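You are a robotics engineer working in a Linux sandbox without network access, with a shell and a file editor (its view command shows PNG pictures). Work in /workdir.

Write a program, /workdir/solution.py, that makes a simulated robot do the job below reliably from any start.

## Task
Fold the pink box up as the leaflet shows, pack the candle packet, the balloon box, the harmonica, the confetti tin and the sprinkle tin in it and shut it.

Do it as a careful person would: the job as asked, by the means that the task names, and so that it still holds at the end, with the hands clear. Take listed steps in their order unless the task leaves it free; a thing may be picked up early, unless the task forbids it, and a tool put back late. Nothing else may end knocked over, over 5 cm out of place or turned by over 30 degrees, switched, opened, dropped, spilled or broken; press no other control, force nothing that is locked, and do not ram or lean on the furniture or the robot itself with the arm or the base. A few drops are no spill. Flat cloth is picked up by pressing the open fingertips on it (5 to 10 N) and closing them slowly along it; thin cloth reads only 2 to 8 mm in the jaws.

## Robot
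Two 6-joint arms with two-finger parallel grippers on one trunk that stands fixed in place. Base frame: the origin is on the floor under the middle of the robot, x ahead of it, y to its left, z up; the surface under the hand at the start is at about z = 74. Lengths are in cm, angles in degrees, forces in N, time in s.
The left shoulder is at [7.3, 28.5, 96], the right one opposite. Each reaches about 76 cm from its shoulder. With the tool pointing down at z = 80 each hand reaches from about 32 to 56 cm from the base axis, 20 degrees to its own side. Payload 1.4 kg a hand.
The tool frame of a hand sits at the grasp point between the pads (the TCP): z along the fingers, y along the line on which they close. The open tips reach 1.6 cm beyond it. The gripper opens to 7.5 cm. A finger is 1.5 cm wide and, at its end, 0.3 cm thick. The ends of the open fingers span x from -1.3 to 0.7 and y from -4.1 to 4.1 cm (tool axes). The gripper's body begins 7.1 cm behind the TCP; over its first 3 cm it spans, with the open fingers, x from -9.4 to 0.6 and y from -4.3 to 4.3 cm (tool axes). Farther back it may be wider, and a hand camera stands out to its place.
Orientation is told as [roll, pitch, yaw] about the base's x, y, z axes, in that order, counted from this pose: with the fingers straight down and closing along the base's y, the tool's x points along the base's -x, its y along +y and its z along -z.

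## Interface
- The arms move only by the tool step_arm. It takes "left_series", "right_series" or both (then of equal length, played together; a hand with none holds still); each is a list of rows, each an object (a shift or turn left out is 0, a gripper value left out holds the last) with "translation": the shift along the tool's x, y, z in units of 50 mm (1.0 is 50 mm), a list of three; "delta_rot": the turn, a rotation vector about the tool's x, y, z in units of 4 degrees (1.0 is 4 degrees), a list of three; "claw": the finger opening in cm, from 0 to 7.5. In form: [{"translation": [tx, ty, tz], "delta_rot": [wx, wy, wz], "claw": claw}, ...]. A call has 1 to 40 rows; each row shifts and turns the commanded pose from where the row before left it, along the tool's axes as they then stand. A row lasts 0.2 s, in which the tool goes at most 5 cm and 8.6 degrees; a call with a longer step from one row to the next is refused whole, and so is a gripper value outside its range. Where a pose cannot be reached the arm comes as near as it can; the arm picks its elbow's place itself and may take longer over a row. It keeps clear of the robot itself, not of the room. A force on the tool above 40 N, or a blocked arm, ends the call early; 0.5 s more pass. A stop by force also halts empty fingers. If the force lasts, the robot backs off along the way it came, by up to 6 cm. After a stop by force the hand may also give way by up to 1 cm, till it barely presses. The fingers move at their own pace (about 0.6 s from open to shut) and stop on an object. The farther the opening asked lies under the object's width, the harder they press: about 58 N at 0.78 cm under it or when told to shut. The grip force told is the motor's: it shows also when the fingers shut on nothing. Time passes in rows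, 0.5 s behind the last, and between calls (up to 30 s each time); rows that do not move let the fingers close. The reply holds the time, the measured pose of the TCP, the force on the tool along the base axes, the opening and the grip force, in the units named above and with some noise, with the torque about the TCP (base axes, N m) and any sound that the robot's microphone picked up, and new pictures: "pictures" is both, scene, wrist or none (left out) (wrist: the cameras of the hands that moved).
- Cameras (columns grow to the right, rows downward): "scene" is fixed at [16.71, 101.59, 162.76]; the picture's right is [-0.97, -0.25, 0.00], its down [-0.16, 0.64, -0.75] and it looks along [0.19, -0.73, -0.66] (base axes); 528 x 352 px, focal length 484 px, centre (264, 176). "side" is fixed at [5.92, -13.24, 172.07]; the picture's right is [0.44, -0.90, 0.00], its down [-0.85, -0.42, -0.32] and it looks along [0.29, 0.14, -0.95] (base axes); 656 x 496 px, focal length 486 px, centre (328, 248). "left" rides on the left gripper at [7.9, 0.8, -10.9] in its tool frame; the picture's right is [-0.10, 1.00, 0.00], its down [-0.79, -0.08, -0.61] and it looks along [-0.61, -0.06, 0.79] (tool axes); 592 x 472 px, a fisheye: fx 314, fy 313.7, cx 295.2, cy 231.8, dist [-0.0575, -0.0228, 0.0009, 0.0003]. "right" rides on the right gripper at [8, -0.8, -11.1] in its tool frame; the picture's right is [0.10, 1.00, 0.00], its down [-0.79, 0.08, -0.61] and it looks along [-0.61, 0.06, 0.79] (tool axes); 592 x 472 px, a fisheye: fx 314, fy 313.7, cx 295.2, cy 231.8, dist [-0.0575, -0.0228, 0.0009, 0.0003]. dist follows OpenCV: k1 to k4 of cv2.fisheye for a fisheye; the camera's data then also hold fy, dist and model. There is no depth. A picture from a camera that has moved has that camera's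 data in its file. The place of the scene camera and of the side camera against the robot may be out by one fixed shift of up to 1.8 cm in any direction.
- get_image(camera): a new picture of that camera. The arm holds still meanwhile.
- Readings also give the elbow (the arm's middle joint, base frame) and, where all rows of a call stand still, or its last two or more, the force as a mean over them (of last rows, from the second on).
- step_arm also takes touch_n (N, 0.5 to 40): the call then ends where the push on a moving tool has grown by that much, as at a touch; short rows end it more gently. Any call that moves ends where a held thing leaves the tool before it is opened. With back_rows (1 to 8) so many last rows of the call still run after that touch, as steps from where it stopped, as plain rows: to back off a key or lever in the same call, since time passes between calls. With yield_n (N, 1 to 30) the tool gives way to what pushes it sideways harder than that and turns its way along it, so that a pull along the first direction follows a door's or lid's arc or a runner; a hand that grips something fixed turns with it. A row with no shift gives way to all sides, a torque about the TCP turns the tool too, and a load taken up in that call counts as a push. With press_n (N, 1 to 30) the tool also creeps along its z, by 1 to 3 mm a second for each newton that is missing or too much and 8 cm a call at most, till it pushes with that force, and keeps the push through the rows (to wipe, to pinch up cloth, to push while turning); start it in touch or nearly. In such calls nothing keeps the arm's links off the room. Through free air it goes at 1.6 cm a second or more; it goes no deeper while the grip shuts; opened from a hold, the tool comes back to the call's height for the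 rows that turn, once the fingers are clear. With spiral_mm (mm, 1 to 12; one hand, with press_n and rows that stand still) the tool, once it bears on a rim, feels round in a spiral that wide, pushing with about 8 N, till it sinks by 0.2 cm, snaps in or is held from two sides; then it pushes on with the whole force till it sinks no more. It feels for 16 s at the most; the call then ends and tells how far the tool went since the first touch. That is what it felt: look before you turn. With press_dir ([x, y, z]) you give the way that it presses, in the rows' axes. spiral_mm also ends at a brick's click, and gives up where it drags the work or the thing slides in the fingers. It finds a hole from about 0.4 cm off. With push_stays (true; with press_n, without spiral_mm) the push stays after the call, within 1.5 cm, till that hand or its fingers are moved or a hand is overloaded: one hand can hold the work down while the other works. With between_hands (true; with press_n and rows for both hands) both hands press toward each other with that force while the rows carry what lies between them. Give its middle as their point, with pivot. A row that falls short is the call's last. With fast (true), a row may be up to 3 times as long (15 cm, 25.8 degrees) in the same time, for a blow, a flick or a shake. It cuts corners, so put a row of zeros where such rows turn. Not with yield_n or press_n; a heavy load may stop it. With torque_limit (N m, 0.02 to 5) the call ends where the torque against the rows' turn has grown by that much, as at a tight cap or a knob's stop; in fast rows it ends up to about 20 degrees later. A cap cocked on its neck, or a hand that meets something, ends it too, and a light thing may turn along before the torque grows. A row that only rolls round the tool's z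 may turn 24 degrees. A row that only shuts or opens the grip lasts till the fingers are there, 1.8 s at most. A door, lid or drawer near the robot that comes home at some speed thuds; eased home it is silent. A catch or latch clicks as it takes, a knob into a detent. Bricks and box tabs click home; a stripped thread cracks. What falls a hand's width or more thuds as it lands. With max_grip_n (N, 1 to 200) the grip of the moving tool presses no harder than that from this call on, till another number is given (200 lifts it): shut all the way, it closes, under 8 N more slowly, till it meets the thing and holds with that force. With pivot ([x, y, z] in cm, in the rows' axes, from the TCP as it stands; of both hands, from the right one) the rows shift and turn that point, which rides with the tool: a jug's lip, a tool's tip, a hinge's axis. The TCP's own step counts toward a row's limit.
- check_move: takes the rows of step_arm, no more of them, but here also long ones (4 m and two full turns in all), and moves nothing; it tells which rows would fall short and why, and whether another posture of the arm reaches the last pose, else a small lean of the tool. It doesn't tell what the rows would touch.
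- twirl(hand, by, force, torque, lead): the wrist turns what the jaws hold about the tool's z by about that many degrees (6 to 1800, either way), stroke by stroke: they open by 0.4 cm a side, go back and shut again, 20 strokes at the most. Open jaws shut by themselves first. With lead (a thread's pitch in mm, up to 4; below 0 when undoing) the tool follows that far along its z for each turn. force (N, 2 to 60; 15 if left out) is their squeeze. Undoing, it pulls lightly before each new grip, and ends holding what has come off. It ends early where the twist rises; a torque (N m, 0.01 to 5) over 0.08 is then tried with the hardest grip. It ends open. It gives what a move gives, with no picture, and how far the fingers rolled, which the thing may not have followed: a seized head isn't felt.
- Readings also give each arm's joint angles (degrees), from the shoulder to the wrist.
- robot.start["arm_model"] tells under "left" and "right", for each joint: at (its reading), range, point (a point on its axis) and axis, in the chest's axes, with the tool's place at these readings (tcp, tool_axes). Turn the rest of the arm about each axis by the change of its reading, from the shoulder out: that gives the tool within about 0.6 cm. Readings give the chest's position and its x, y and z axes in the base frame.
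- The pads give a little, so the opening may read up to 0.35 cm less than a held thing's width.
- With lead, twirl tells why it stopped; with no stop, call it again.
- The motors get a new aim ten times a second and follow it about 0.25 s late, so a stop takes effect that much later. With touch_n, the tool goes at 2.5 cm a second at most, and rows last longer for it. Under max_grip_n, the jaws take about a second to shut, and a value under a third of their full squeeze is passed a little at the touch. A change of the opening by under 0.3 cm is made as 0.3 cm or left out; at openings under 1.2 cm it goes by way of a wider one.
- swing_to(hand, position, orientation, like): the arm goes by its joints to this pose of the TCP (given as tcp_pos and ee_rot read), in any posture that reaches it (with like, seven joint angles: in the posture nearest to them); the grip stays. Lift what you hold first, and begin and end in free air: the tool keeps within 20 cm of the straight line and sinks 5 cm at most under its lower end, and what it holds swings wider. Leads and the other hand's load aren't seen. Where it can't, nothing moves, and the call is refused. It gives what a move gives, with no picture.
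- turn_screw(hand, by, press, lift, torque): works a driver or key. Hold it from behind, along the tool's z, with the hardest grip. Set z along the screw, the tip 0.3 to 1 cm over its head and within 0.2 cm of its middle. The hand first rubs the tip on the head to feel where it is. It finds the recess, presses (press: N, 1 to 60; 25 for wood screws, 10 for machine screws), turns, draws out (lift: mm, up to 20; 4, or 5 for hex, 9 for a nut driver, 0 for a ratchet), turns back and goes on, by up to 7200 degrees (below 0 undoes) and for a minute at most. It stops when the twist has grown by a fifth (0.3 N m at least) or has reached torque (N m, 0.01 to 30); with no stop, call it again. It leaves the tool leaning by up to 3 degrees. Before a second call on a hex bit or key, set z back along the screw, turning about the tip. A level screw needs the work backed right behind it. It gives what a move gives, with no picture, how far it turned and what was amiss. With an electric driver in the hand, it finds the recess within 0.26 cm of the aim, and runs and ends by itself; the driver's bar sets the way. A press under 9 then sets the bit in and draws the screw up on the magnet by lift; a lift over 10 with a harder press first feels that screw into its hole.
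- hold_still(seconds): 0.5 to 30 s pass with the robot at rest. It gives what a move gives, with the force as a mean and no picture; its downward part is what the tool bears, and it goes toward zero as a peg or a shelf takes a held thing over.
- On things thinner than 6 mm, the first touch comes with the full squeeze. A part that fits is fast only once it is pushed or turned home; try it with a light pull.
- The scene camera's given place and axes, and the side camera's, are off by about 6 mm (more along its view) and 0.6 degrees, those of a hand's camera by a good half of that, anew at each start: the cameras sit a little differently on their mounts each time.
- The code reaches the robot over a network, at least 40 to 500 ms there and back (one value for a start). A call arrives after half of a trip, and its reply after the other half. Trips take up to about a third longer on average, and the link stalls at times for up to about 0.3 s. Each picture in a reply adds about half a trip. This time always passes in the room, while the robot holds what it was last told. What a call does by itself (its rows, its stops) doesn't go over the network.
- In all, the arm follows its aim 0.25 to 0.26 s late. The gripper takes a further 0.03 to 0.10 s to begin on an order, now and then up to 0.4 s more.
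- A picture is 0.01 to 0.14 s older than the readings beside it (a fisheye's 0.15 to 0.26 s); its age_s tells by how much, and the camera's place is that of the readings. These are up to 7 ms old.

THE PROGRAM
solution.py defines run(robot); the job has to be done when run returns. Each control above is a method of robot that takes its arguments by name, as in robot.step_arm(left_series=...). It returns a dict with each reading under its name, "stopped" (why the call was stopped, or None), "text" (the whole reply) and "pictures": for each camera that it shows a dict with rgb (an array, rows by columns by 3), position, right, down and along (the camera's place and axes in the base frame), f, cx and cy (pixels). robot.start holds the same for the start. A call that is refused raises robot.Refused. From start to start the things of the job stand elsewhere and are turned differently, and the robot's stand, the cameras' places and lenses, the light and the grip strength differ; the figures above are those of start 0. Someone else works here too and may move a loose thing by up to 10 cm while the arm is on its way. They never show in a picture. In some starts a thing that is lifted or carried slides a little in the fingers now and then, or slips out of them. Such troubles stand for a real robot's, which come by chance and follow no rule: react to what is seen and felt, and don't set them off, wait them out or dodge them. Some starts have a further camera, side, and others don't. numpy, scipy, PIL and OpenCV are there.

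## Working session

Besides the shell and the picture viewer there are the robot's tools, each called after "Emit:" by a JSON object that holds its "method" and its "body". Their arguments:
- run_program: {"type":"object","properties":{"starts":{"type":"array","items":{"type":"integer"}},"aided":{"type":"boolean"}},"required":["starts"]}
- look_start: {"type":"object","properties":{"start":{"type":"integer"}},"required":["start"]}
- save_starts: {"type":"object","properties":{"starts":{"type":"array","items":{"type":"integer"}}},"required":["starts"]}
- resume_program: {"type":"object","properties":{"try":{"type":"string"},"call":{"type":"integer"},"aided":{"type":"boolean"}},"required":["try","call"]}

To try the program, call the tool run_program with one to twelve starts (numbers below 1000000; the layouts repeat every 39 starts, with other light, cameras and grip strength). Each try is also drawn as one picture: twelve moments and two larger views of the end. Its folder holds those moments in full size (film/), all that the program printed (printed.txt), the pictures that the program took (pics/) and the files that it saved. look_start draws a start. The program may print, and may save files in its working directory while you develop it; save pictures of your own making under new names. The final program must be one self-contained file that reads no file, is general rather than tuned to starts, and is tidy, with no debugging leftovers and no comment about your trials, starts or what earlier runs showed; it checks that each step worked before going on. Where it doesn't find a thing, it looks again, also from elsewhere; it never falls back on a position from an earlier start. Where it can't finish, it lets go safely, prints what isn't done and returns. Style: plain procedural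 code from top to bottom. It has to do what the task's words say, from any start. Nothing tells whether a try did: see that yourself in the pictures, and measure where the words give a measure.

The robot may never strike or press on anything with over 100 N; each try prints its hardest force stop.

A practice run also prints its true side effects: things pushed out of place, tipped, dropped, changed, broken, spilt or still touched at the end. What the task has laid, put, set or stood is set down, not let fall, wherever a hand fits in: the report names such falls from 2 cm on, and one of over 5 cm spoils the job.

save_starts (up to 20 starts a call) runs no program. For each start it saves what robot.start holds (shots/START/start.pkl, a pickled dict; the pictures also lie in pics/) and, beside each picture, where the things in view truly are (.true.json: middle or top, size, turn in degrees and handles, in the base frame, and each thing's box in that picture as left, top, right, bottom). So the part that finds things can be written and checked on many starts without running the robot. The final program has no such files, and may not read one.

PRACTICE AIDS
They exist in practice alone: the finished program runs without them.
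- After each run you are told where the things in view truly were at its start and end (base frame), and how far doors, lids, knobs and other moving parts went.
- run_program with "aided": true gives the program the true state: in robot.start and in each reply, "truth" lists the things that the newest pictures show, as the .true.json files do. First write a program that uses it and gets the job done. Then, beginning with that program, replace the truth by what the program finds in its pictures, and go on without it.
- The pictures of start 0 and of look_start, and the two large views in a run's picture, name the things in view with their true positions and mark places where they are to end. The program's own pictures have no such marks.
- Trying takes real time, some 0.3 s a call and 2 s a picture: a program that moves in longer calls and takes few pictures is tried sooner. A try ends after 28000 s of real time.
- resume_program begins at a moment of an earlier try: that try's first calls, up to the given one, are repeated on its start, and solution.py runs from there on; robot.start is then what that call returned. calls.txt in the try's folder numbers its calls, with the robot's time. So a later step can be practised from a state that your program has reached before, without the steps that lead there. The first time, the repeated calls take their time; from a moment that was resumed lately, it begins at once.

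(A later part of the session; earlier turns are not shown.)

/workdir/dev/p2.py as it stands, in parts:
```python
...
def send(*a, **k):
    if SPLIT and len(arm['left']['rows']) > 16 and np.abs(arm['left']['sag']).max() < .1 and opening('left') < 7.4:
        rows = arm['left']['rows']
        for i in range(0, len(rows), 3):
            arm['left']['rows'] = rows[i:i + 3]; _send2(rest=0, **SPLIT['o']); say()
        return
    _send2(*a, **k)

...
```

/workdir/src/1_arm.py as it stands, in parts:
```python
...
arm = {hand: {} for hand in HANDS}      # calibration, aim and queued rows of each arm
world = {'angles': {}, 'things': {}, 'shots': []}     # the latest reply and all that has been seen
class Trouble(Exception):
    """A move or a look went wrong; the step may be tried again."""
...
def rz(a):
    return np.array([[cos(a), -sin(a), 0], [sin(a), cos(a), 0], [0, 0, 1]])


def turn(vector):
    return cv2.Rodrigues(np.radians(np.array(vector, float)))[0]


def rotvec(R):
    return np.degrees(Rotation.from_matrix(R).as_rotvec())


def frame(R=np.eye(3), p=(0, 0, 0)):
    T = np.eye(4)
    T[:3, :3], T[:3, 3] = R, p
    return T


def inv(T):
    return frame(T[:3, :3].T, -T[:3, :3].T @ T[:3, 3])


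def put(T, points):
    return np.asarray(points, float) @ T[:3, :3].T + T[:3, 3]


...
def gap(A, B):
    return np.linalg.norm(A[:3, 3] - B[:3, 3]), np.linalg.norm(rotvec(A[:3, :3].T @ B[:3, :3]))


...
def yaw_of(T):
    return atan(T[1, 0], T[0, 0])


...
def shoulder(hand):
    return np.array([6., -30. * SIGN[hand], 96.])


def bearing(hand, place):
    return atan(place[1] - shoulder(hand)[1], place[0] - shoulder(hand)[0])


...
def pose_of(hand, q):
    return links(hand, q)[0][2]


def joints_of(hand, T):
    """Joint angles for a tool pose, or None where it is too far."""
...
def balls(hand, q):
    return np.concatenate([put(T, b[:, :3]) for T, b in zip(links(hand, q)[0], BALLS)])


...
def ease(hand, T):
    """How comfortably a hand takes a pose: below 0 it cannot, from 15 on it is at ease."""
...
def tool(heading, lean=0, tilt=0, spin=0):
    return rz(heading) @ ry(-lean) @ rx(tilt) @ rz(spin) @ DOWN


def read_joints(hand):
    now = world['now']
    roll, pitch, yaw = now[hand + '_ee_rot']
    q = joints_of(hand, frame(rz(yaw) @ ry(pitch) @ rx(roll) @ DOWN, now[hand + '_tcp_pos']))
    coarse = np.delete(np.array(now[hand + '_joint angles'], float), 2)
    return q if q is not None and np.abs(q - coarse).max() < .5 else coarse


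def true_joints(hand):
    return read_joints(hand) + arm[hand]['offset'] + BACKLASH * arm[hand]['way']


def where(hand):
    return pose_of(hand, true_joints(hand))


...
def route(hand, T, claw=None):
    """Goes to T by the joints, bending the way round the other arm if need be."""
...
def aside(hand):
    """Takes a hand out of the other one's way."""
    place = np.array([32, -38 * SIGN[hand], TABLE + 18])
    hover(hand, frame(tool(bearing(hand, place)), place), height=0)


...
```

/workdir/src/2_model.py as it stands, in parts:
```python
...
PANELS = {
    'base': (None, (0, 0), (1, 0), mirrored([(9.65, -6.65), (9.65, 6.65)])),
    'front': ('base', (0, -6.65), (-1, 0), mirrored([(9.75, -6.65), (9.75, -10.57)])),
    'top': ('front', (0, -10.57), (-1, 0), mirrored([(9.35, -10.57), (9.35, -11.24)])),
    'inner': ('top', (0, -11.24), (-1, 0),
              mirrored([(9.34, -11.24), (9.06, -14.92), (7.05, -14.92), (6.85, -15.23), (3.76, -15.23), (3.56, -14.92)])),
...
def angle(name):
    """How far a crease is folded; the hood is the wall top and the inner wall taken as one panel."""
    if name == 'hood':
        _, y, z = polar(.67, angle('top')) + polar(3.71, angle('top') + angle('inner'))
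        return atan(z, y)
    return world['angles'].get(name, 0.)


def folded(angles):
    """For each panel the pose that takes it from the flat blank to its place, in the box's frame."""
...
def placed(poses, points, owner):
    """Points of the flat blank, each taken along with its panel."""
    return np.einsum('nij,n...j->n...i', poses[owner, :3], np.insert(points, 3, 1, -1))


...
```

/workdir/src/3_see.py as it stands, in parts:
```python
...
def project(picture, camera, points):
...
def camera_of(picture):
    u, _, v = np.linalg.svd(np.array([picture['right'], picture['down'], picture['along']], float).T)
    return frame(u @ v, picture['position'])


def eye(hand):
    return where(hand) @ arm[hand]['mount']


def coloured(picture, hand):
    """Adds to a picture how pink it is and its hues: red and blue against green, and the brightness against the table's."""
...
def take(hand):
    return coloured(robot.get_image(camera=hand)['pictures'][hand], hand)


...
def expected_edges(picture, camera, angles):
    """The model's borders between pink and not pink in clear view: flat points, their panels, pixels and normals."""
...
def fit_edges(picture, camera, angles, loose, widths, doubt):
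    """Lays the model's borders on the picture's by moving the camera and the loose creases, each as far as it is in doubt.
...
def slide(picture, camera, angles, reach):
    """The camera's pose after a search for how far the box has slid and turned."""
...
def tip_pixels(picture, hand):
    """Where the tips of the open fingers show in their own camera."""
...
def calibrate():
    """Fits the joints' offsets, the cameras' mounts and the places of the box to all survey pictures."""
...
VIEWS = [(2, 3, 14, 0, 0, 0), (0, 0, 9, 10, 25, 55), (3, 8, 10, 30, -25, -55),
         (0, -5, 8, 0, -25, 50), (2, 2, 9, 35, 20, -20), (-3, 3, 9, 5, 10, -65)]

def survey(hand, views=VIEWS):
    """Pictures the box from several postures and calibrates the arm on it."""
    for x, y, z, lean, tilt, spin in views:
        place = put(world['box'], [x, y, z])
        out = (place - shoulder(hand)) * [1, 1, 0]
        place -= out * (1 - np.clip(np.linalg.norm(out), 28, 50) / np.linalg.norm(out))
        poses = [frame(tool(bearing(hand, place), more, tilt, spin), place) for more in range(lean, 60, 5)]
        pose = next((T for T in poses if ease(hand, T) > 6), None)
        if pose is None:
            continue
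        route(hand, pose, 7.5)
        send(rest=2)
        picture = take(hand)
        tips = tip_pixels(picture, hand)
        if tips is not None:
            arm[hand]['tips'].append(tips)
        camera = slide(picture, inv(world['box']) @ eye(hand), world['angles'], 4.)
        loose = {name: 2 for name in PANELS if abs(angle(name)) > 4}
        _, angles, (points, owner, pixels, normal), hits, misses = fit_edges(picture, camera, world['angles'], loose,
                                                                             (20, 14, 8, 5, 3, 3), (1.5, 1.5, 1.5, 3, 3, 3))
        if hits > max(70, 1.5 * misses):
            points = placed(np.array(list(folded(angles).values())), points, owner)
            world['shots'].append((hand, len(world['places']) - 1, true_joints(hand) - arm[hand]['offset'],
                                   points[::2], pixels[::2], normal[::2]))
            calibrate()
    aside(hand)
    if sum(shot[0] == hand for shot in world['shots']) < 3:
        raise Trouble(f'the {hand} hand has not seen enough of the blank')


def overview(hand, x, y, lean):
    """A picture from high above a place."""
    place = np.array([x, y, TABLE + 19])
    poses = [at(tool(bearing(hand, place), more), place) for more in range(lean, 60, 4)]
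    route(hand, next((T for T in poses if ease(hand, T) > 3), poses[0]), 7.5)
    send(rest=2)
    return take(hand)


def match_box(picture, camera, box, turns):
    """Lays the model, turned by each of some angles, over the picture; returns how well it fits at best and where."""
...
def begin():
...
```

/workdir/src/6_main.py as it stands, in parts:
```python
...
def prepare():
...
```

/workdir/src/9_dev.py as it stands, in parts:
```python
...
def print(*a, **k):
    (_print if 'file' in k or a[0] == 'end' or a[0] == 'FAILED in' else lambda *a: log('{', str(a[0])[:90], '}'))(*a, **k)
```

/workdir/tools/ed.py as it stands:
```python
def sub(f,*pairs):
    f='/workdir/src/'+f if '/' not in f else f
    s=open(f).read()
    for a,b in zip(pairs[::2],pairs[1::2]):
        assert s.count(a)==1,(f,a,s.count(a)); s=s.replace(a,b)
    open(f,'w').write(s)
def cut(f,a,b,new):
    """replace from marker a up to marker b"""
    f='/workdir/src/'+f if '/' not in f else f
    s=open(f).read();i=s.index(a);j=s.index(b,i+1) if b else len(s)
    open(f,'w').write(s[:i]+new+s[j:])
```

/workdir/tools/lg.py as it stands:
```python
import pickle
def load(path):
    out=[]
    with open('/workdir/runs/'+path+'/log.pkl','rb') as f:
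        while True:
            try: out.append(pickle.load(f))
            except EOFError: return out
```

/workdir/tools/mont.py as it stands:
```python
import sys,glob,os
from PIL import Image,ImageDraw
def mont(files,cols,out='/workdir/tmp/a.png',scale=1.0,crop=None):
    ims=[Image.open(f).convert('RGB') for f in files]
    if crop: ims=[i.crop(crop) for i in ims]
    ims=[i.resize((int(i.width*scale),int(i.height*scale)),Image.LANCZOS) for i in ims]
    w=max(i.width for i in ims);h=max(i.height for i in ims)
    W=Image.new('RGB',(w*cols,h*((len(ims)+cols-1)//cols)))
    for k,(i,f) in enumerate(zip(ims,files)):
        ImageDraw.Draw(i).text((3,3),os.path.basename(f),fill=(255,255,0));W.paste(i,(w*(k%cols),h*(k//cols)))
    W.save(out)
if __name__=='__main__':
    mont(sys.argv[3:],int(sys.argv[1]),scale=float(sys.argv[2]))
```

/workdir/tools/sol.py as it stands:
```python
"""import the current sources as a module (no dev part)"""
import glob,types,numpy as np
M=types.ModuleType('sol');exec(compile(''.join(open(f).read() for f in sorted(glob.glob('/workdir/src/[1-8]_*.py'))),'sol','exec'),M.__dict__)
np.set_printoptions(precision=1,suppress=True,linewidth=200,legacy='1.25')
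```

View /workdir/tmp/a.png

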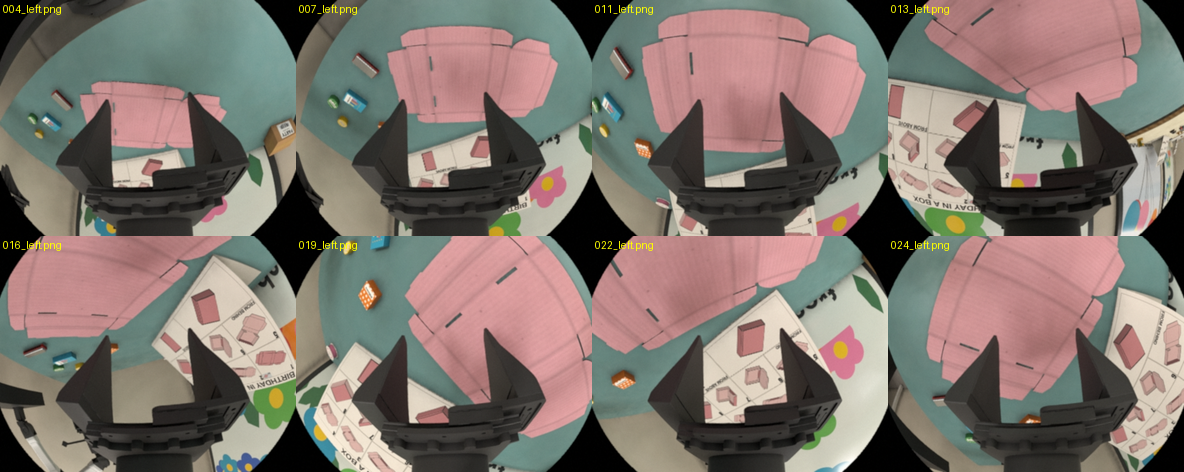

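```bash
cd /workdir && cat > tools/rp.py <<'E'
"""pictures of a run with the readings beside them"""
import sys,json;sys.path.insert(0,'/workdir/tools')
from sol import *
from lg import load
from PIL import Image
def pic(run,n,hand):
    j=json.load(open(f'/workdir/runs/{run}/pics/{n:03d}_{hand}.json'));j['rgb']=np.array(Image.open(f'/workdir/runs/{run}/pics/{n:03d}_{hand}.png').convert('RGB'));return j
def calls(run): return {c[1]:c for c in load(run) if c[0]=='call'}
E
cat runs/118_start27/pics/011_left.json; cat tmp/mb.py | head -30; python - <<'E'
import sys;sys.path.insert(0,'/workdir/tools')
from rp import *
C=calls('118_start27')
print(C[11][4].keys()); print([t for t in C[11][4]['truth'] if t['name']=='pink box'])
E
```

```text
{"position": [42.95, 14.69, 97.37], "right": [0.503, 0.8643, 0.0102], "down": [0.5788, -0.3455, 0.7387], "along": [0.6419, -0.3656, -0.674], "f": 314.0, "cx": 295.2, "cy": 231.8, "fy": 313.7, "dist": [-0.0575, -0.0228, 0.0009, 0.0003], "model": "fisheye", "age_s": 0.237}import sys,glob,json,pickle,cv2;sys.path.insert(0,'/workdir/tools')
from sol import *
from lg import load
import time
for r in sorted(glob.glob('/workdir/runs/117_*')):
    L=load(r.split('/')[-1]);calls=[e for e in L if e[0]=='call' and e[2]=='get_image'][:2]
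    pics=sorted([p for p in glob.glob(r+'/pics/*_left.png') if '/000_' not in p])[:2]
    a,w,n=pickle.load(open(r+'/prepare.ck','rb')) if glob.glob(r+'/prepare.ck') else (None,None,None)
    if a is None: print(r,'no ck'); continue
    M.arm.update(a);M.world.update(w);M.world['angles']={}
    o=[]
    for e,p in zip(calls,pics):
        M.world['now']=[x[4] for x in L if x[0]=='call' and x[1]<e[1] and 'left_grip_width' in x[4]][-1]
        for h in M.HANDS: M.arm[h]['offset']=np.zeros(6);M.arm[h]['mount']=M.arm[h]['given mount']
        pic=M.coloured({**M.arm['left']['lens'],'rgb':cv2.imread(p)[...,::-1]},'left')
        t=time.time();s,B=M.match_box(pic,M.eye('left'),M.frame(p=[44,20,74]),range(-80,81,4))
        tb=[x for x in e[4]['truth'] if x['name']=='pink box']
        o.append('%.2f @%.0f,%.0f/%.0f'%(s,*B[:2,3],M.yaw_of(B))+(' true %.0f,%.0f/%.0f'%(*tb[0]['centre'][:2],tb[0]['yaw']) if tb else '')+' %.1fs'%(time.time()-t))
    print(r[-8:],*o,sep=' | ')
dict_keys(['stopped', 'text', 'taken', 'truth'])
[{'name': 'pink box', 'centre': [52.2, 7.9, 74.1], 'size': [19.3, 13.3, 0.3], 'yaw': -31.0, 'tilt': 0, 'foot_top_z': [74.0, 74.3]}]
```

```bash
cd /workdir && cat >> tools/rp.py <<'E'
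def setup(run):
    """uncalibrated arms as begin() leaves them"""
    import glob,os
    C=calls(run)
    for d in sorted(glob.glob(f'/workdir/runs/{run}/prepare.ck'))+sorted(glob.glob('/workdir/runs/118_start15/prepare.ck')):
        a,w,n=pickle.load(open(d,'rb'));break
    M.arm.update(a);M.world.update(angles={},shots=[],things={})
    for h in M.HANDS:
        ks=[k for k in C if C[k][2]=='get_image' and C[k][3]['camera']==h]
        M.arm[h].update(offset=np.zeros(6),way=np.zeros(6),tips=[]);M.arm[h].pop('white',0)
        if ks:
            now(C,ks[0]);p=pic(run,ks[0],h);M.arm[h]['mount']=M.arm[h]['given mount']=M.inv(M.where(h))@M.camera_of(p);M.arm[h]['lens']={k:v for k,v in p.items() if k!='rgb'}
    return C
def now(C,n): M.world['now']=[C[k][4] for k in sorted(C) if k<n and 'left_grip_width' in C[k][4]][-1]
def tb(C,n):
    b=[t for t in C[n][4].get('truth',[]) if t['name']=='pink box'];return b and M.frame(M.rz(b[0]['yaw']),[*b[0]['centre'][:2],74]) if b else None
def f(B): return '@%.1f,%.1f/%.0f'%(*B[:2,3],M.yaw_of(B))
E
cat > tmp/s27.py <<'E'
import sys;sys.path.insert(0,'/workdir/tools')
from rp import *
run='118_start27';C=setup(run);box=M.frame(p=[44,20,74])
for n in (4,7,11,13,16,19,22,24):
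    now(C,n);p=M.coloured(pic(run,n,'left'),'left');E=M.eye('left')
    s,B=M.match_box(p,E,M.frame(p=box[:3,3]),range(-80,81,2))
    if n<8: box=B
    o=[]
    for b in (box,B):
        cam=M.slide(p,M.inv(b)@E,{},4.);cam,_,_,h,m=M.fit_edges(p,cam,{},{},(20,14,8,5,3,3),(1.5,1.5,1.5,3,3,3));X=E@M.inv(cam)
        o.append(f'{h}/{m} {f(X)} z{X[2,3]:.1f}')
    print(n,'%.2f'%s,f(B),*o,sep=' | ')
E
export OMP_NUM_THREADS=1 OPENBLAS_NUM_THREADS=1; python tmp/s27.py
```

```text
Traceback (most recent call last):
  File "/workdir/tmp/s27.py", line 3, in <module>
    run='118_start27';C=setup(run);box=M.frame(p=[44,20,74])
                        ~~~~~^^^^^
  File "/workdir/tools/rp.py", line 14, in setup
    a,w,n=pickle.load(open(d,'rb'));break
          ^^^^^^
NameError: name 'pickle' is not defined. Did you forget to import 'pickle'?
```

```bash
cd /workdir && sed -i 's/^import sys,json;/import sys,json,pickle;/' tools/rp.py; export OMP_NUM_THREADS=1 OPENBLAS_NUM_THREADS=1; python tmp/s27.py
```

```text
4 | 0.57 | @53.5,5.5/-80 | 30/240 @52.9,5.8/-76 z73.9 | 30/240 @52.9,5.8/-76 z73.9
7 | 0.70 | @54.5,5.5/-34 | 429/31 @53.6,5.5/-33 z76.2 | 429/31 @53.6,5.5/-33 z76.2
11 | 0.59 | @65.0,8.5/24 | 31/237 @50.6,5.9/-23 z73.5 | 119/264 @64.0,8.3/24 z76.4
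13 | 0.55 | @69.5,-0.5/28 | 3/266 @55.0,6.2/-35 z73.0 | 46/202 @69.0,0.2/28 z74.4
16 | 0.64 | @56.5,-34.0/16 | 28/379 @56.3,1.4/-38 z74.0 | 19/224 @57.9,-34.0/16 z73.2
19 | 0.49 | @68.0,3.5/0 | 18/360 @56.6,2.9/-42 z74.2 | 17/368 @66.5,4.4/8 z73.5
22 | 0.56 | @44.5,18.0/34 | 26/152 @49.1,4.7/-30 z75.2 | 68/230 @43.3,18.4/35 z75.2
24 | 0.56 | @43.0,33.5/22 | 17/202 @52.7,7.8/-27 z73.7 | 29/415 @42.9,34.0/24 z75.2
```

```bash
cd /workdir && cat > tmp/s27b.py <<'E'
import sys;sys.path.insert(0,'/workdir/tools')
from rp import *
import cv2
run='118_start27';C=setup(run);box=M.frame(M.rz(-34),[54.5,5.5,74]);ims=[]
for n in (7,11,13,16,19,24):
    now(C,n);p=M.coloured(pic(run,n,'left'),'left');E=M.eye('left')
    im=np.dstack([np.clip(127+127*p['evidence'],0,255)]*3).astype(np.uint8)
    for cam,c in ((M.inv(box)@E,(0,0,255)),(M.slide(p,M.inv(box)@E,{},4.),(0,255,0))):
        for x,y in M.expected_edges(p,cam,{})[2]: cv2.circle(im,(int(x),int(y)),2,c,-1)
    ims.append(cv2.resize(im,None,fx=.6,fy=.6))
cv2.imwrite('tmp/a.png',np.vstack([np.hstack(ims[:3]),np.hstack(ims[3:])]))
E
export OMP_NUM_THREADS=1 OPENBLAS_NUM_THREADS=1; python tmp/s27b.py
```

```text
(no output)
```

View /workdir/tmp/a.png

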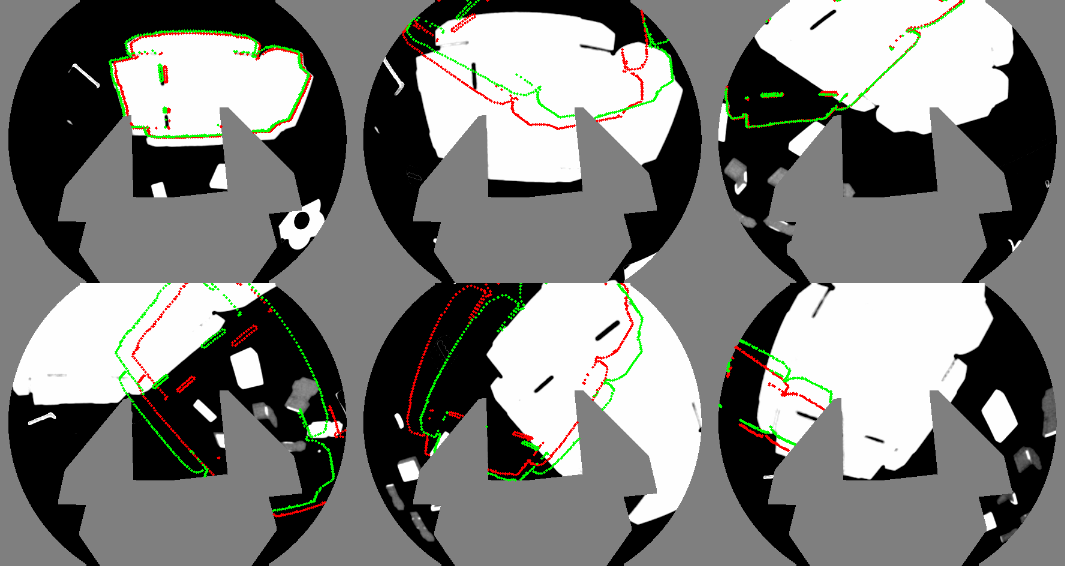

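```bash
cd /workdir && cat runs/118_start27/calls.txt | cut -c1-150 | head -30; cat > tmp/s27c.py <<'E'
import sys;sys.path.insert(0,'/workdir/tools')
from rp import *
run='118_start27';C=setup(run)
for n in (4,7,11,13,16,19,22,24):
    now(C,n);p=pic(run,n,'left');print(n,np.round(M.gap(M.eye('left'),M.camera_of(p)),1),M.read_joints('left'),M.world['now']['left_joint angles'],M.world['now']['stopped'])
E
python tmp/s27c.py
```

```text
1 0.8 s swing_to
2 1.6 s swing_to
3 4.1 s step_arm
4 4.2 s get_image
5 6.8 s step_arm
6 7.0 s get_image
7 9.6 s step_arm
8 12.1 s step_arm
9 12.2 s get_image
10 16.3 s step_arm
11 16.4 s get_image
12 22.7 s step_arm
13 22.8 s get_image
14 28.5 s step_arm
15 28.6 s get_image
16 33.7 s step_arm
17 33.8 s get_image
18 37.9 s step_arm
19 38.0 s get_image
20 44.5 s step_arm
21 45.3 s swing_to
22 46.1 s swing_to
4 [0. 0.] [ 21.   -3.  115.1  53.3  90.    0.3] [21.0, -3.0, 0.0, 115.1, 53.2, 90.0, 0.2] None
7 [0. 0.] [30.  25.4 80.5 59.  89.5 -0.3] [30.0, 25.5, 0.0, 80.4, 59.1, 89.6, -0.3] None
11 [15.8 60.5] [ 31.1  53.6  53.7  54.3 115.7  59.4] [31.1, 53.6, 0.0, 53.7, 54.3, 115.8, 59.4] None
13 [ 28.3 110.6] [ 13.8  35.1  89.3  17.5  63.1 -60. ] [13.8, 35.1, 0.0, 89.3, 17.5, 63.1, -60.0] None
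16 [ 22.5 103.7] [21.2 63.  44.1 57.8 64.2 37.5] [21.2, 63.0, 0.0, 44.1, 57.8, 64.1, 37.5] None
19 [ 13.3 107.9] [ 30.9  52.7  57.   56.2 101.2 -56.9] [30.9, 52.7, 0.0, 57.0, 56.2, 101.2, -56.9] None
22 [32.6 63.4] [-16.9   9.3 102.7  57.9  90.5  -0.1] [-16.9, 9.3, 0.0, 102.7, 57.8, 90.5, -0.1] None
24 [ 32.1 103.1] [-16.9   9.3 102.8  57.7  90.5  -0.1] [-16.9, 9.3, 0.0, 102.7, 57.8, 90.5, -0.1] None
```

```bash
cd /workdir && python - <<'E'
s=open('tools/rp.py').read()
a=s.index('def pic(');b=s.index('def calls')
s=s[:a]+'''import glob,functools
def pic(run,n,hand):
    C=calls(run);ks=[k for k in sorted(C) if C[k][2]=='get_image' and C[k][3]['camera']==hand]
    fs=sorted([p for p in glob.glob(f'/workdir/runs/{run}/pics/*_{hand}.png') if '/000_' not in p],key=lambda p:int(p.split('/')[-1].split('_')[0]))
    p=fs[ks.index(n)];j=json.load(open(p[:-4]+'.json'));j['rgb']=np.array(Image.open(p).convert('RGB'));return j
@functools.lru_cache(2)
'''+s[b:]
open('tools/rp.py','w').write(s)
E
sed -i 's/(4,7,11,13,16,19,22,24)/(4,6,9,11,13,15,17,19)/' tmp/s27.py; export OMP_NUM_THREADS=1 OPENBLAS_NUM_THREADS=1; python tmp/s27.py
```

```text
4 | 0.57 | @53.5,5.5/-80 | 30/240 @52.9,5.8/-76 z73.9 | 30/240 @52.9,5.8/-76 z73.9
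6 | 0.70 | @54.5,5.5/-34 | 429/31 @53.6,5.5/-33 z76.2 | 429/31 @53.6,5.5/-33 z76.2
9 | 0.54 | @56.5,4.5/-32 | 372/27 @56.2,5.5/-33 z78.1 | 372/26 @56.2,5.5/-33 z78.1
11 | 0.66 | @57.0,8.0/-30 | 126/165 @53.8,6.1/-32 z74.7 | 112/214 @57.0,6.7/-29 z73.1
13 | 0.59 | @57.0,4.0/-44 | 119/150 @55.6,7.3/-36 z75.2 | 112/181 @56.6,7.1/-39 z74.9
15 | 0.53 | @55.5,5.5/-34 | 171/47 @53.5,6.4/-33 z74.9 | 171/48 @53.5,6.4/-33 z74.9
17 | 0.54 | @57.0,2.5/-38 | 92/140 @56.0,6.2/-30 z75.3 | 80/169 @55.7,4.9/-38 z76.2
19 | 0.61 | @54.5,5.5/-36 | 308/61 @53.4,6.5/-33 z75.3 | 308/60 @53.4,6.5/-33 z75.3
```

```bash
cd /workdir && python - <<'E'
import sys;sys.path.insert(0,'tools')
from ed import *
cut('3_see.py','def survey(','def overview(','''def add_shot(hand, picture, q):
    """Lays the model on a picture taken at the joint readings q and calibrates with it; tells whether it fitted."""
    camera = inv(world['box']) @ pose_of(hand, q + arm[hand]['offset']) @ arm[hand]['mount']
    loose = {name: 2 for name in PANELS if abs(angle(name)) > 4}
    for rise, tilt in product((0, -2, 2), ((0, 0, 0), (4, 0, 0), (-4, 0, 0), (0, 4, 0), (0, -4, 0))):
        guess = slide(picture, frame(turn(tilt) @ camera[:3, :3], camera[:3, 3] + [0, 0, rise]), world['angles'], 4.)
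        _, angles, (points, owner, pixels, normal), hits, misses = fit_edges(picture, guess, world['angles'], loose,
                                                                             (20, 14, 8, 5, 3, 3), (1.5, 1.5, 1.5, 3, 3, 3))
        if hits > max(70, 2 * misses):
            points = placed(np.array(list(folded(angles).values())), points, owner)
            world['shots'].append((hand, len(world['places']) - 1, q, points[::2], pixels[::2], normal[::2]))
            calibrate()
            return True
    return False


def survey(hand, views=VIEWS):
    """Pictures the box from several postures and calibrates the arm on it; where too few pictures serve, also from higher up."""
    for higher in (0, 4, 8):
        for x, y, z, lean, tilt, spin in views:
            place = put(world['box'], [x, y, z + higher])
            out = (place - shoulder(hand)) * [1, 1, 0]
            place -= out * (1 - np.clip(np.linalg.norm(out), 28, 50 - higher) / np.linalg.norm(out))
            poses = [frame(tool(bearing(hand, place), more, tilt, spin), place) for more in range(lean, 60, 5)]
            pose = next((T for T in poses if ease(hand, T) > 6), None)
            if pose is None:
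                continue
            route(hand, pose, 7.5)
            send(rest=2)
            picture = take(hand)
            tips = tip_pixels(picture, hand)
            if tips is not None:
                arm[hand]['tips'].append(tips)
            add_shot(hand, picture, true_joints(hand) - arm[hand]['offset'])
        if sum(shot[0] == hand for shot in world['shots']) >= 4:
            break
    aside(hand)
    if sum(shot[0] == hand for shot in world['shots']) < 3:
        raise Trouble(f'the {hand} hand has not seen enough of the blank')


''')
E
cat > tmp/sv.py <<'E'
import sys,time;sys.path.insert(0,'/workdir/tools')
from rp import *
M.true_joints0=M.true_joints
for run in sys.argv[1:]:
    C=setup(run);G=[k for k in sorted(C) if C[k][2]=='get_image'];box=M.frame(p=[44,20,74]);o=[];t=time.time()
    for h in M.HANDS: now(C,G[0]);M.arm[h]['aim']=M.where(h)
    for n in G[:2]:
        now(C,n);p=M.coloured(pic(run,n,'left'),'left');s,box=M.match_box(p,M.eye('left'),M.frame(p=box[:3,3]),range(-80,81,2))
    M.world.update(box=box,places=[box]);o.append(f(box));seen={'left':0,'right':0}
    fe=M.fit_edges;cnt=[0]
    def fe2(*a): r=fe(*a);cnt[0]+=1;cnt[1:]=r[3:];return r
    M.fit_edges=fe2
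    for n in G[2:]:
        h=C[n][3]['camera'];now(C,n)
        if any(e[0]=='things' and e[1]==n for e in load(run)) or (h=='left' and seen['right']): break
        seen[h]+=1;p=M.coloured(pic(run,n,h),h);tips=M.tip_pixels(p,h)
        if tips is not None: M.arm[h]['tips'].append(tips)
        cnt[0]=0;ok=M.add_shot(h,p,M.read_joints(h));o.append(f"{h[0]}{'' if ok else 'X'}{cnt[0]}:{cnt[1]}/{cnt[2]}")
    M.fit_edges=fe
    print(run[-7:],*o,f(M.world['box']),'true',f(tb(C,G[1])),M.arm['left']['offset'],'%.0fs'%(time.time()-t),flush=True)
E
export OMP_NUM_THREADS=1 OPENBLAS_NUM_THREADS=1; python tmp/sv.py 118_start27 118_start0 118_start30 118_start23 118_start33
```

```text
start27 @54.5,5.5/-34 l1:372/27 l4:220/47 lX15:152/100 l3:175/52 l1:166/24 l1:310/61 @53.3,6.1/-34 true @52.2,7.9/-31 [  0.   13.9 -23.8  15.6  -0.2  -0.5] 3s
_start0 @37.5,13.0/-18 l1:256/32 l1:268/38 l1:162/57 l1:249/30 l1:175/19 l1:240/13 r1:380/30 r1:269/45 r1:216/44 r1:214/24 r1:205/39 r1:342/22 @40.3,10.6/-18 true @39.1,12.3/-16 [ 2.1  0.5 -1.3 -3.5 -0.3  0.8] 4s
start30 @36.0,22.5/18 l1:282/29 l1:243/43 l1:178/53 l1:188/38 l1:174/54 l1:229/28 r1:392/31 r1:193/30 r1:198/28 r1:336/76 @35.2,21.2/19 true @35.7,21.6/19 [-0.6 -0.5  0.7  0.3 -1.9  0.2] 3s
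start23 @30.5,9.5/-2 l1:291/33 l1:255/33 l1:158/60 l1:206/41 l1:149/35 l1:206/24 r1:332/33 r1:261/41 r1:194/22 r1:201/23 r1:336/29 @32.7,9.5/-9 true @33.2,10.0/-7 [ 2.3  0.2 -0.3 -0.6  2.4 -3.4] 4s
start33 @46.0,4.0/-4 l1:224/33 l1:216/50 l1:164/54 l1:160/30 l1:151/31 l1:217/30 r1:369/29 r1:234/40 r1:200/42 r1:221/23 r1:242/47 r1:375/24 @45.2,3.9/-7 true @46.0,4.4/-6 [ 0.6  0.1  0.3  0.7 -0.1 -1.6] 4s
```

```bash
cd /workdir && cat > tmp/s27d.py <<'E'
import sys;sys.path.insert(0,'/workdir/tools')
from rp import *
run=sys.argv[1];C=setup(run);G=[k for k in sorted(C) if C[k][2]=='get_image'];B=tb(C,G[1])
for n in G[:8]:
    now(C,n);p=M.coloured(pic(run,n,'left'),'left');E=M.eye('left');best=None
    for rise in (0,-2,2):
      for tilt in ((0, 0, 0), (4, 0, 0), (-4, 0, 0), (0, 4, 0), (0, -4, 0)):
        c=M.inv(B)@E;c=M.frame(M.turn(tilt)@c[:3,:3],c[:3,3]+[0,0,rise])
        r=M.fit_edges(p,M.slide(p,c,{},4.),{},{},(20,14,8,5,3,3),(3,3,3,6,6,6))
        if best is None or r[3]-r[4]>best[3]-best[4]: best=r
    T=B@best[0]@M.inv(M.arm['left']['mount']);W=M.where('left')
    print(n,best[3:],'dp',T[:3,3]-W[:3,3],'drot(tool)',M.rotvec(W[:3,:3].T@T[:3,:3]),'dq',M.joints_of('left',T)-M.read_joints('left'),M.read_joints('left'),M.tip_pixels(p,'left').ravel()-M.project(p,M.arm['left']['mount'],M.SEEN_TIPS).ravel())
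E
export OMP_NUM_THREADS=1 OPENBLAS_NUM_THREADS=1; python tmp/s27d.py 118_start27;python tmp/s27d.py 118_start0 | cut -c1-140
```

```text
4 (281, 34) dp [ 0.4  0.7 -0.9] drot(tool) [ 0.4  5.7 -1.7] dq [-2.   6.  -4.   3.8 -0.8 -0.3] [ 21.   -3.  115.1  53.3  90.    0.3] [1.1 1.  5.5 0.2]
6 (441, 34) dp [ 0.3  1.2 -1. ] drot(tool) [ 0.1  5.7 -2.2] dq [-1.8  5.2 -5.7  6.3 -0.4  0.3] [30.  25.4 80.5 59.  89.5 -0.3] [1.  1.3 5.6 0.1]
4 (509, 23) dp [-0.6 -0.1  1.3] drot(tool) [ 0.2 -4.8 -1.1] dq [ 0.4 -5.8  2.8 -1.8  0.   1.4] [ 21.3  -3.1 115.   53.2  89.8   0. ] [ 2.4 -
6 (446, 42) dp [-0.7 -0.3  1.2] drot(tool) [ 0.2 -4.9 -1.1] dq [ 1.4 -5.9  2.1 -1.1  0.3  2.5] [ 34.8 -12.5 122.8  54.6  89.4  -0.6] [ 2.3 -
9 (259, 33) dp [-0.4 -0.2  0.9] drot(tool) [ 0.1 -4.8 -1.1] dq [ 0.3 -5.8  6.2 -5.2 -0.1  1.4] [22.6 34.5 82.6 63.  89.7 -0.7] [ -2.8 -22.5 
11 (274, 36) dp [-0.7 -1.1  1. ] drot(tool) [ 3.6 -1.6 -2.9] dq [ 1.9 -4.5  4.5 -3.5  0.   3.1] [ 32.3  31.  101.2  43.7 114.4  61.4] [ 2.5 
13 (165, 61) dp [-0.4  0.6  1.4] drot(tool) [-3.3 -2.5  1.1] dq [-1.3 -5.   4.9 -4.  -1.  -0.2] [  9.   21.7 117.8  18.1  62.1 -59.7] [ 2.6 
15 (248, 24) dp [-0.1  0.1  0.7] drot(tool) [ 2.5 -3.6  1. ] dq [-0.2 -5.3  6.8 -6.2 -0.   0.8] [21.3 50.2 78.  62.3 66.2 34.4] [ 2.5 -2.5 -
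17 (175, 19) dp [-1.2 -0.6  1.3] drot(tool) [-0.4 -4.2 -3.2] dq [ 1.7 -5.4  5.5 -4.1  0.5  2.8] [ 35.6  24.9 119.   10.  116.3 -10.9] [ 2.5 
19 (247, 23) dp [-0.3 -0.7  1. ] drot(tool) [-3.7 -3.5 -1.7] dq [ 0.9 -4.9  4.1 -4.2 -0.7  1.7] [ 34.   29.4 106.2  46.2 101.1 -55.2] [ 2.5 Traceback (most recent call last):
  File "/workdir/tmp/s27d.py", line 12, in <module>
    print(n,best[3:],'dp',T[:3,3]-W[:3,3],'drot(tool)',M.rotvec(W[:3,:3].T@T[:3,:3]),'dq',M.joints_of('left',T)-M.read_joints('left'),M.read_joints('left'),M.tip_pixels(p,'left').ravel()-M.project(p,M.arm['left']['mount'],M.SEEN_TIPS).ravel())
                                                                                          ~~~~~~~~~~~~~~~~~~~~~^~~~~~~~~~~~~~~~~~~~~~
TypeError: unsupported operand type(s) for -: 'NoneType' and 'float'
```

```bash
cd /workdir && sed -i "s/M.tip_pixels(p,'left').ravel()-M.project(p,M.arm\['left'\]\['mount'\],M.SEEN_TIPS).ravel())/M.opening('left'),(lambda t:t if t is None else t.ravel()-M.project(p,M.arm['left']['mount'],M.SEEN_TIPS).ravel())(M.tip_pixels(p,'left')))/" tmp/s27d.py; export OMP_NUM_THREADS=1 OPENBLAS_NUM_THREADS=1; python tmp/s27d.py 118_start27; python - <<'E'
import sys;sys.path.insert(0,'/workdir/tools')
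from rp import *
import cv2
run='118_start27';C=setup(run);ims=[]
for n in (4,6,9,11,13,15,17,19):
    now(C,n);p=pic(run,n,'left');im=cv2.resize(p['rgb'][150:250,170:420,::-1],None,fx=2,fy=2);t=M.tip_pixels(p,'left')
    if t is not None:
        for x,y in t: cv2.circle(im,(int(2*(x-170)),int(2*(y-150))),2,(0,255,255),-1)
    ims.append(im)
cv2.imwrite('tmp/a.png',np.vstack([np.hstack(ims[i:i+2]) for i in (0,2,4,6)]))
E
```

```text
4 (281, 34) dp [ 0.4  0.7 -0.9] drot(tool) [ 0.4  5.7 -1.7] dq [-2.   6.  -4.   3.8 -0.8 -0.3] [ 21.   -3.  115.1  53.3  90.    0.3] 7.52 [1.1 1.  5.5 0.2]
6 (441, 34) dp [ 0.3  1.2 -1. ] drot(tool) [ 0.1  5.7 -2.2] dq [-1.8  5.2 -5.7  6.3 -0.4  0.3] [30.  25.4 80.5 59.  89.5 -0.3] 7.52 [1.  1.3 5.6 0.1]Traceback (most recent call last):
  File "/workdir/tmp/s27d.py", line 12, in <module>
    print(n,best[3:],'dp',T[:3,3]-W[:3,3],'drot(tool)',M.rotvec(W[:3,:3].T@T[:3,:3]),'dq',M.joints_of('left',T)-M.read_joints('left'),M.read_joints('left'),M.opening('left'),(lambda t:t if t is None else t.ravel()-M.project(p,M.arm['left']['mount'],M.SEEN_TIPS).ravel())(M.tip_pixels(p,'left')))
                                                                                          ~~~~~~~~~~~~~~~~~~~~~^~~~~~~~~~~~~~~~~~~~~~
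TypeError: unsupported operand type(s) for -: 'NoneType' and 'float'
```

View /workdir/tmp/a.png

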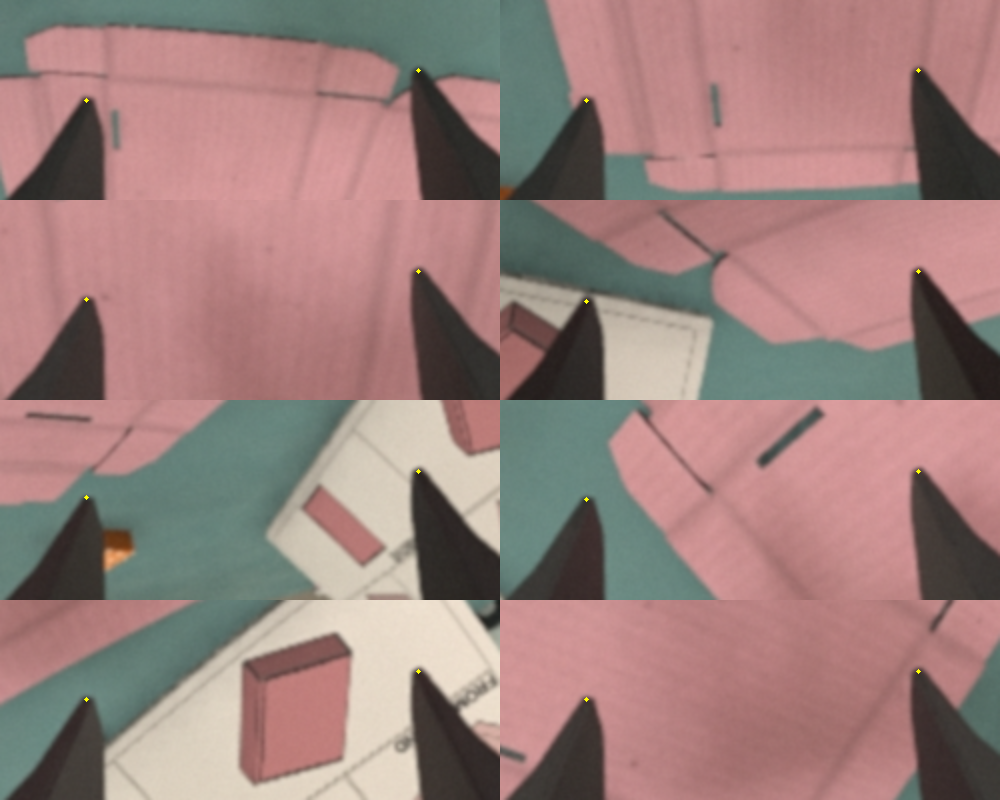

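```bash
cd /workdir && sed -i "s/'dq',M.joints_of('left',T)-M.read_joints('left'),//; s/,M.opening('left'),(lambda.*$/)/" tmp/s27d.py; export OMP_NUM_THREADS=1 OPENBLAS_NUM_THREADS=1; python tmp/s27d.py 118_start27
```

```text
4 (281, 34) dp [ 0.4  0.7 -0.9] drot(tool) [ 0.4  5.7 -1.7] [ 21.   -3.  115.1  53.3  90.    0.3]
6 (441, 34) dp [ 0.3  1.2 -1. ] drot(tool) [ 0.1  5.7 -2.2] [30.  25.4 80.5 59.  89.5 -0.3]
9 (371, 23) dp [-2.2  1.6 -3.1] drot(tool) [ 0.3 11.3 -1.9] [23.9 60.5 36.  73.6 89.5 -0.8]
11 (227, 43) dp [ 0.5  1.6 -1.4] drot(tool) [-4.5  2.8  0.6] [ 31.1  53.6  53.7  54.3 115.7  59.4]
13 (153, 87) dp [-0.6  0.1 -2. ] drot(tool) [ 4.5  2.5 -5. ] [ 13.8  35.1  89.3  17.5  63.1 -60. ]
15 (171, 42) dp [ 0.1  1.1 -0.9] drot(tool) [-3.4  4.1 -4.9] [21.2 63.  44.1 57.8 64.2 37.5]
17 (167, 29) dp [ 0.5  1.1 -2.2] drot(tool) [1.4 5.  0.4] [ 34.   39.1  88.   10.9 115.5 -11.9]
19 (311, 61) dp [-0.2  1.  -1.3] drot(tool) [ 5.1  2.8 -0.8] [ 30.9  52.7  57.   56.2 101.2 -56.9]
```

```bash
cd /workdir && sed -i 's/(4,7,11,13,16,19,22,24)/(4,6,9,11,13,15,17,19)/' tmp/s27c.py && python tmp/s27c.py | cut -c1-60; python - <<'E'
import sys;sys.path.insert(0,'/workdir/tools')
from rp import *
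C=calls('118_start27')
for n in (7,8): 
    r=C[n][3]['left_series'];print(n,len(r),[ (round(5*np.linalg.norm(x['translation']),1),round(4*np.linalg.norm(x['delta_rot']),1)) for x in r],C[n][4]['left_joint angles'],C[n][4]['text'][:200])
E
```

```text
4 [0. 0.] [ 21.   -3.  115.1  53.3  90.    0.3] [21.0, -3.0,
6 [0. 0.] [30.  25.4 80.5 59.  89.5 -0.3] [30.0, 25.5, 0.0, 
9 [0.  0.1] [23.9 60.5 36.  73.6 89.5 -0.8] [23.9, 60.6, 0.0
11 [0.1 0.1] [ 31.1  53.6  53.7  54.3 115.7  59.4] [31.1, 53
13 [0.1 0.1] [ 13.8  35.1  89.3  17.5  63.1 -60. ] [13.8, 35
15 [0.1 0.1] [21.2 63.  44.1 57.8 64.2 37.5] [21.2, 63.0, 0.
17 [0.1 0.1] [ 34.   39.1  88.   10.9 115.5 -11.9] [34.0, 39
19 [0.1 0.1] [ 30.9  52.7  57.   56.2 101.2 -56.9] [30.9, 52Traceback (most recent call last):
  File "<stdin>", line 5, in <module>
KeyError: 'left_series'
```

```bash
cd /workdir && python - <<'E'
import sys;sys.path.insert(0,'/workdir/tools')
from rp import *
C=calls('118_start27')
for n in (8,): 
    r=C[n][3]['left_series'];print(n,len(r),[ (round(5*np.linalg.norm(x['translation']),1),round(4*np.linalg.norm(x['delta_rot']),1)) for x in r],C[n][4]['left_joint angles'],C[n][4]['text'][:600])
E
python tools/mont.py 2 .8 runs/118_start27/pics/0{07,11}_left.png
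```

```text
8 9 [(3.0, 2.3), (2.6, 1.6), (2.5, 1.6), (2.5, 1.6), (1.5, 0.9), (0.7, 0.5), (0.2, 0.2), (0.0, 0.0), (0.0, 0.0)] [23.9, 60.6, 0.0, 35.8, 73.7, 89.4, -0.7] time_s: 12.1
left_tcp_pos: [51.47, 9.71, 87.76]
left_ee_rot: [-0.4, -9.9, -24.7]
left_contact_force: [-4.5, 1.7, -1.2]
left_mean force: [-4.18, 1.62, -0.78]
left_moment: [-0.01, -0.01, -0.01]
left_grip_width: 7.52
left_grasp_force: 0.0
left_joint angles: [23.9, 60.6, 0.0, 35.8, 73.7, 89.4, -0.7]
left_elbow: [28.9, 19.91, 109.01]
right_tcp_pos: [31.9, -38.16, 91.97]
right_ee_rot: [-0.3, 0.0, -16.8]
right_contact_force: [0.0, 0.2, 0.1]
right_mean force: [0.14, 0.17, 0.65]
right_moment: [0.0, 0.01, -0.02]
right_grip_width: 7.52
right_grasp_force: 0.0
right_joint angles: [-17.3, 11.0, 0.0, 106.4, 
```

View /workdir/tmp/a.png

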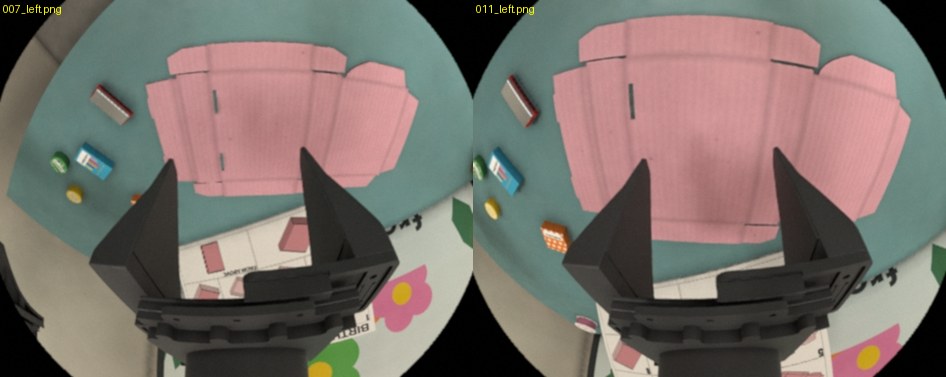

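```bash
cd /workdir && cat > tmp/rs.py <<'E'
import sys,glob;sys.path.insert(0,'/workdir/tools')
from rp import *
for d in sorted(glob.glob(f'/workdir/runs/{sys.argv[1]}_*/prepare.ck')):
    a,w,n=pickle.load(open(d,'rb'));o=[]
    for hand,place,q,points,pixels,normal in w['shots']:
        cam=M.inv(w['places'][place])@M.pose_of(hand,q+a[hand]['offset'])@a[hand]['mount']
        e=((M.project(a[hand]['lens'],cam,points)-pixels)*normal).sum(1);o.append('%s%.0f:%.1f'%(hand[0],q[2],np.sqrt(np.mean(e**2))))
    print(d.split('/')[-2][-7:],*o,a['left']['offset'],a['right']['offset'])
E
python tmp/rs.py 118
```

```text
_start0 l83:0.5 l101:0.9 l118:1.2 l78:1.5 l119:1.2 l106:0.9 r31:0.9 r56:0.9 r92:0.9 r43:1.4 r91:1.1 r46:1.1 [ 1.9  0.6 -1.6 -3.4 -0.3  0.9] [-2.6  0.6 -0.   1.   1.   2. ]
_start1 l41:0.5 l61:0.6 l99:1.1 l48:1.4 l92:0.9 l74:0.9 r34:0.7 r56:0.7 r93:0.6 r48:1.2 r92:0.8 r47:1.3 [ 0.3  0.3 -0.2  0.3  0.9 -0.9] [-0.5  0.6 -0.3  0.5 -1.   1.2]
start10 l69:0.8 l113:1.0 l116:1.7 l103:1.8 l127:1.2 l110:0.7 r31:0.9 r55:1.1 r90:1.3 r47:1.4 r91:1.4 r45:1.3 [-1.7  0.7 -0.5  2.2 -2.4  4.3] [-1.   1.4 -0.2  2.3 -1.2  1.6]
start13 l105:0.7 l124:0.5 l148:1.1 l100:1.6 l144:0.7 l127:0.7 r33:0.9 r57:0.7 r46:0.9 r91:1.2 r46:1.3 [-0.9  0.4 -0.5  0.8 -0.8  0.8] [ 0.5  0.4  0.2 -0.5  1.8  0.6]
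start15 l76:0.6 l109:1.0 l122:1.6 l94:1.6 l127:1.1 l114:0.9 r33:0.7 r56:0.6 r47:0.5 r91:0.8 [ 0.8  0.5 -0.4  1.5  0.5 -1.1] [-1.7  1.  -0.   3.5 -2.   0.6]
_start2 l34:0.9 l57:0.5 l99:1.1 l49:1.6 l96:0.7 l79:0.9 r33:0.8 r56:0.9 r92:0.9 r47:0.8 r91:0.8 r47:1.4 [-0.2  1.  -1.   2.8 -1.7 -3.6] [-1.3  0.7  0.4  2.5 -1.3  1.1]
start23 l100:0.6 l116:0.8 l137:1.5 l92:1.5 l134:0.8 l122:0.8 r35:1.0 r67:0.7 r62:1.5 r93:1.2 r51:1.1 [ 2.3  0.4 -0.6 -0.5  2.5 -3.5] [-1.3  1.4 -1.3  4.3  1.6  1.2]
start30 l102:0.5 l122:0.7 l144:2.0 l99:1.6 l141:0.8 l126:0.7 r33:0.5 r56:0.7 r46:1.1 r90:1.1 [-0.7 -0.3  0.4  0.3 -1.9  0.1] [-1.8  0.5  0.5  2.8 -1.6  1.5]
start31 l49:1.1 l67:0.7 l93:1.1 l51:2.0 l92:1.0 l62:1.0 r32:0.7 r57:1.1 r93:1.0 r48:0.9 r93:1.1 r47:1.1 [-0.2  0.1 -0.4 -2.5 -1.1 -0.7] [-0.7  1.  -1.2 -1.   0.3  3.3]
start33 l50:0.4 l66:0.6 l99:1.2 l49:1.6 l97:0.9 l80:0.9 r33:0.9 r57:0.7 r92:0.8 r44:1.5 r91:1.1 r47:1.1 [ 0.6  0.4 -0.3  0.7  0.1 -1.7] [-0.2  0.2  0.3  1.1  1.2 -2.7]
_start8 l38:0.8 l70:0.6 l99:1.1 l36:1.8 l96:0.9 l79:0.9 r34:0.7 r57:0.8 r93:0.7 r48:1.4 r92:1.0 r48:1.0 [-0.7  0.2 -0.2 -0.2  0.1 -0.5] [ 0.3  0.2 -0.4 -1.2 -0.2  1.3]
```

```bash
cd /workdir && python - <<'E'
import sys;sys.path.insert(0,'/workdir/tools')
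from rp import *
C=setup('118_start27')
for n in (6,9,11,19):
    print(n,[(t['name'],t['centre'],t.get('size'),t.get('yaw'),t.get('tilt')) for t in C[n][4]['truth'] if 'pink box ' not in t['name'] and t['name'] not in M.THINGS])
now(C,9);print(M.balls('left',M.read_joints('left'))[7:])
E
ls runs/118_start27/film; python tools/mont.py 3 .7 runs/118_start27/film/0[3-8]*
```

```text
6 [('pink box', [52.2, 7.9, 74.1], [19.3, 13.3, 0.3], -31.0, 0)]
9 [('pink box', [52.2, 7.9, 74.1], [19.3, 13.3, 0.3], -31.0, 0)]
11 [('pink box', [52.2, 7.9, 74.1], [19.3, 13.3, 0.3], -31.0, 0)]
19 [('pink box', [52.2, 7.9, 74.1], [19.3, 13.3, 0.3], -31.0, 0)]
[[ 57.4   7.2 105.8]
 [ 54.9   8.3 109.3]
 [ 52.9   9.2 104.9]
 [ 53.4   8.9 101.3]
 [ 53.9   8.7  98.4]
 [ 55.6   4.6  97.4]
 [ 58.1  10.   97.4]
 [ 52.8   5.8  96.9]
 [ 55.4  11.3  96.9]
 [ 50.1   7.1  96.4]
 [ 52.6  12.6  96.3]
 [ 42.5  13.9  97.7]
 [ 46.1  12.3  98.9]
 [ 52.6   9.2  92.5]
 [ 51.9   9.5  89.4]]
00_0s.png
01_7s.png
02_7s.png
03_12s.png
04_23s.png
05_23s.png
06_28s.png
07_28s.png
08_34s.png
09_44s.png
10_44s.png
11_46s.png
```

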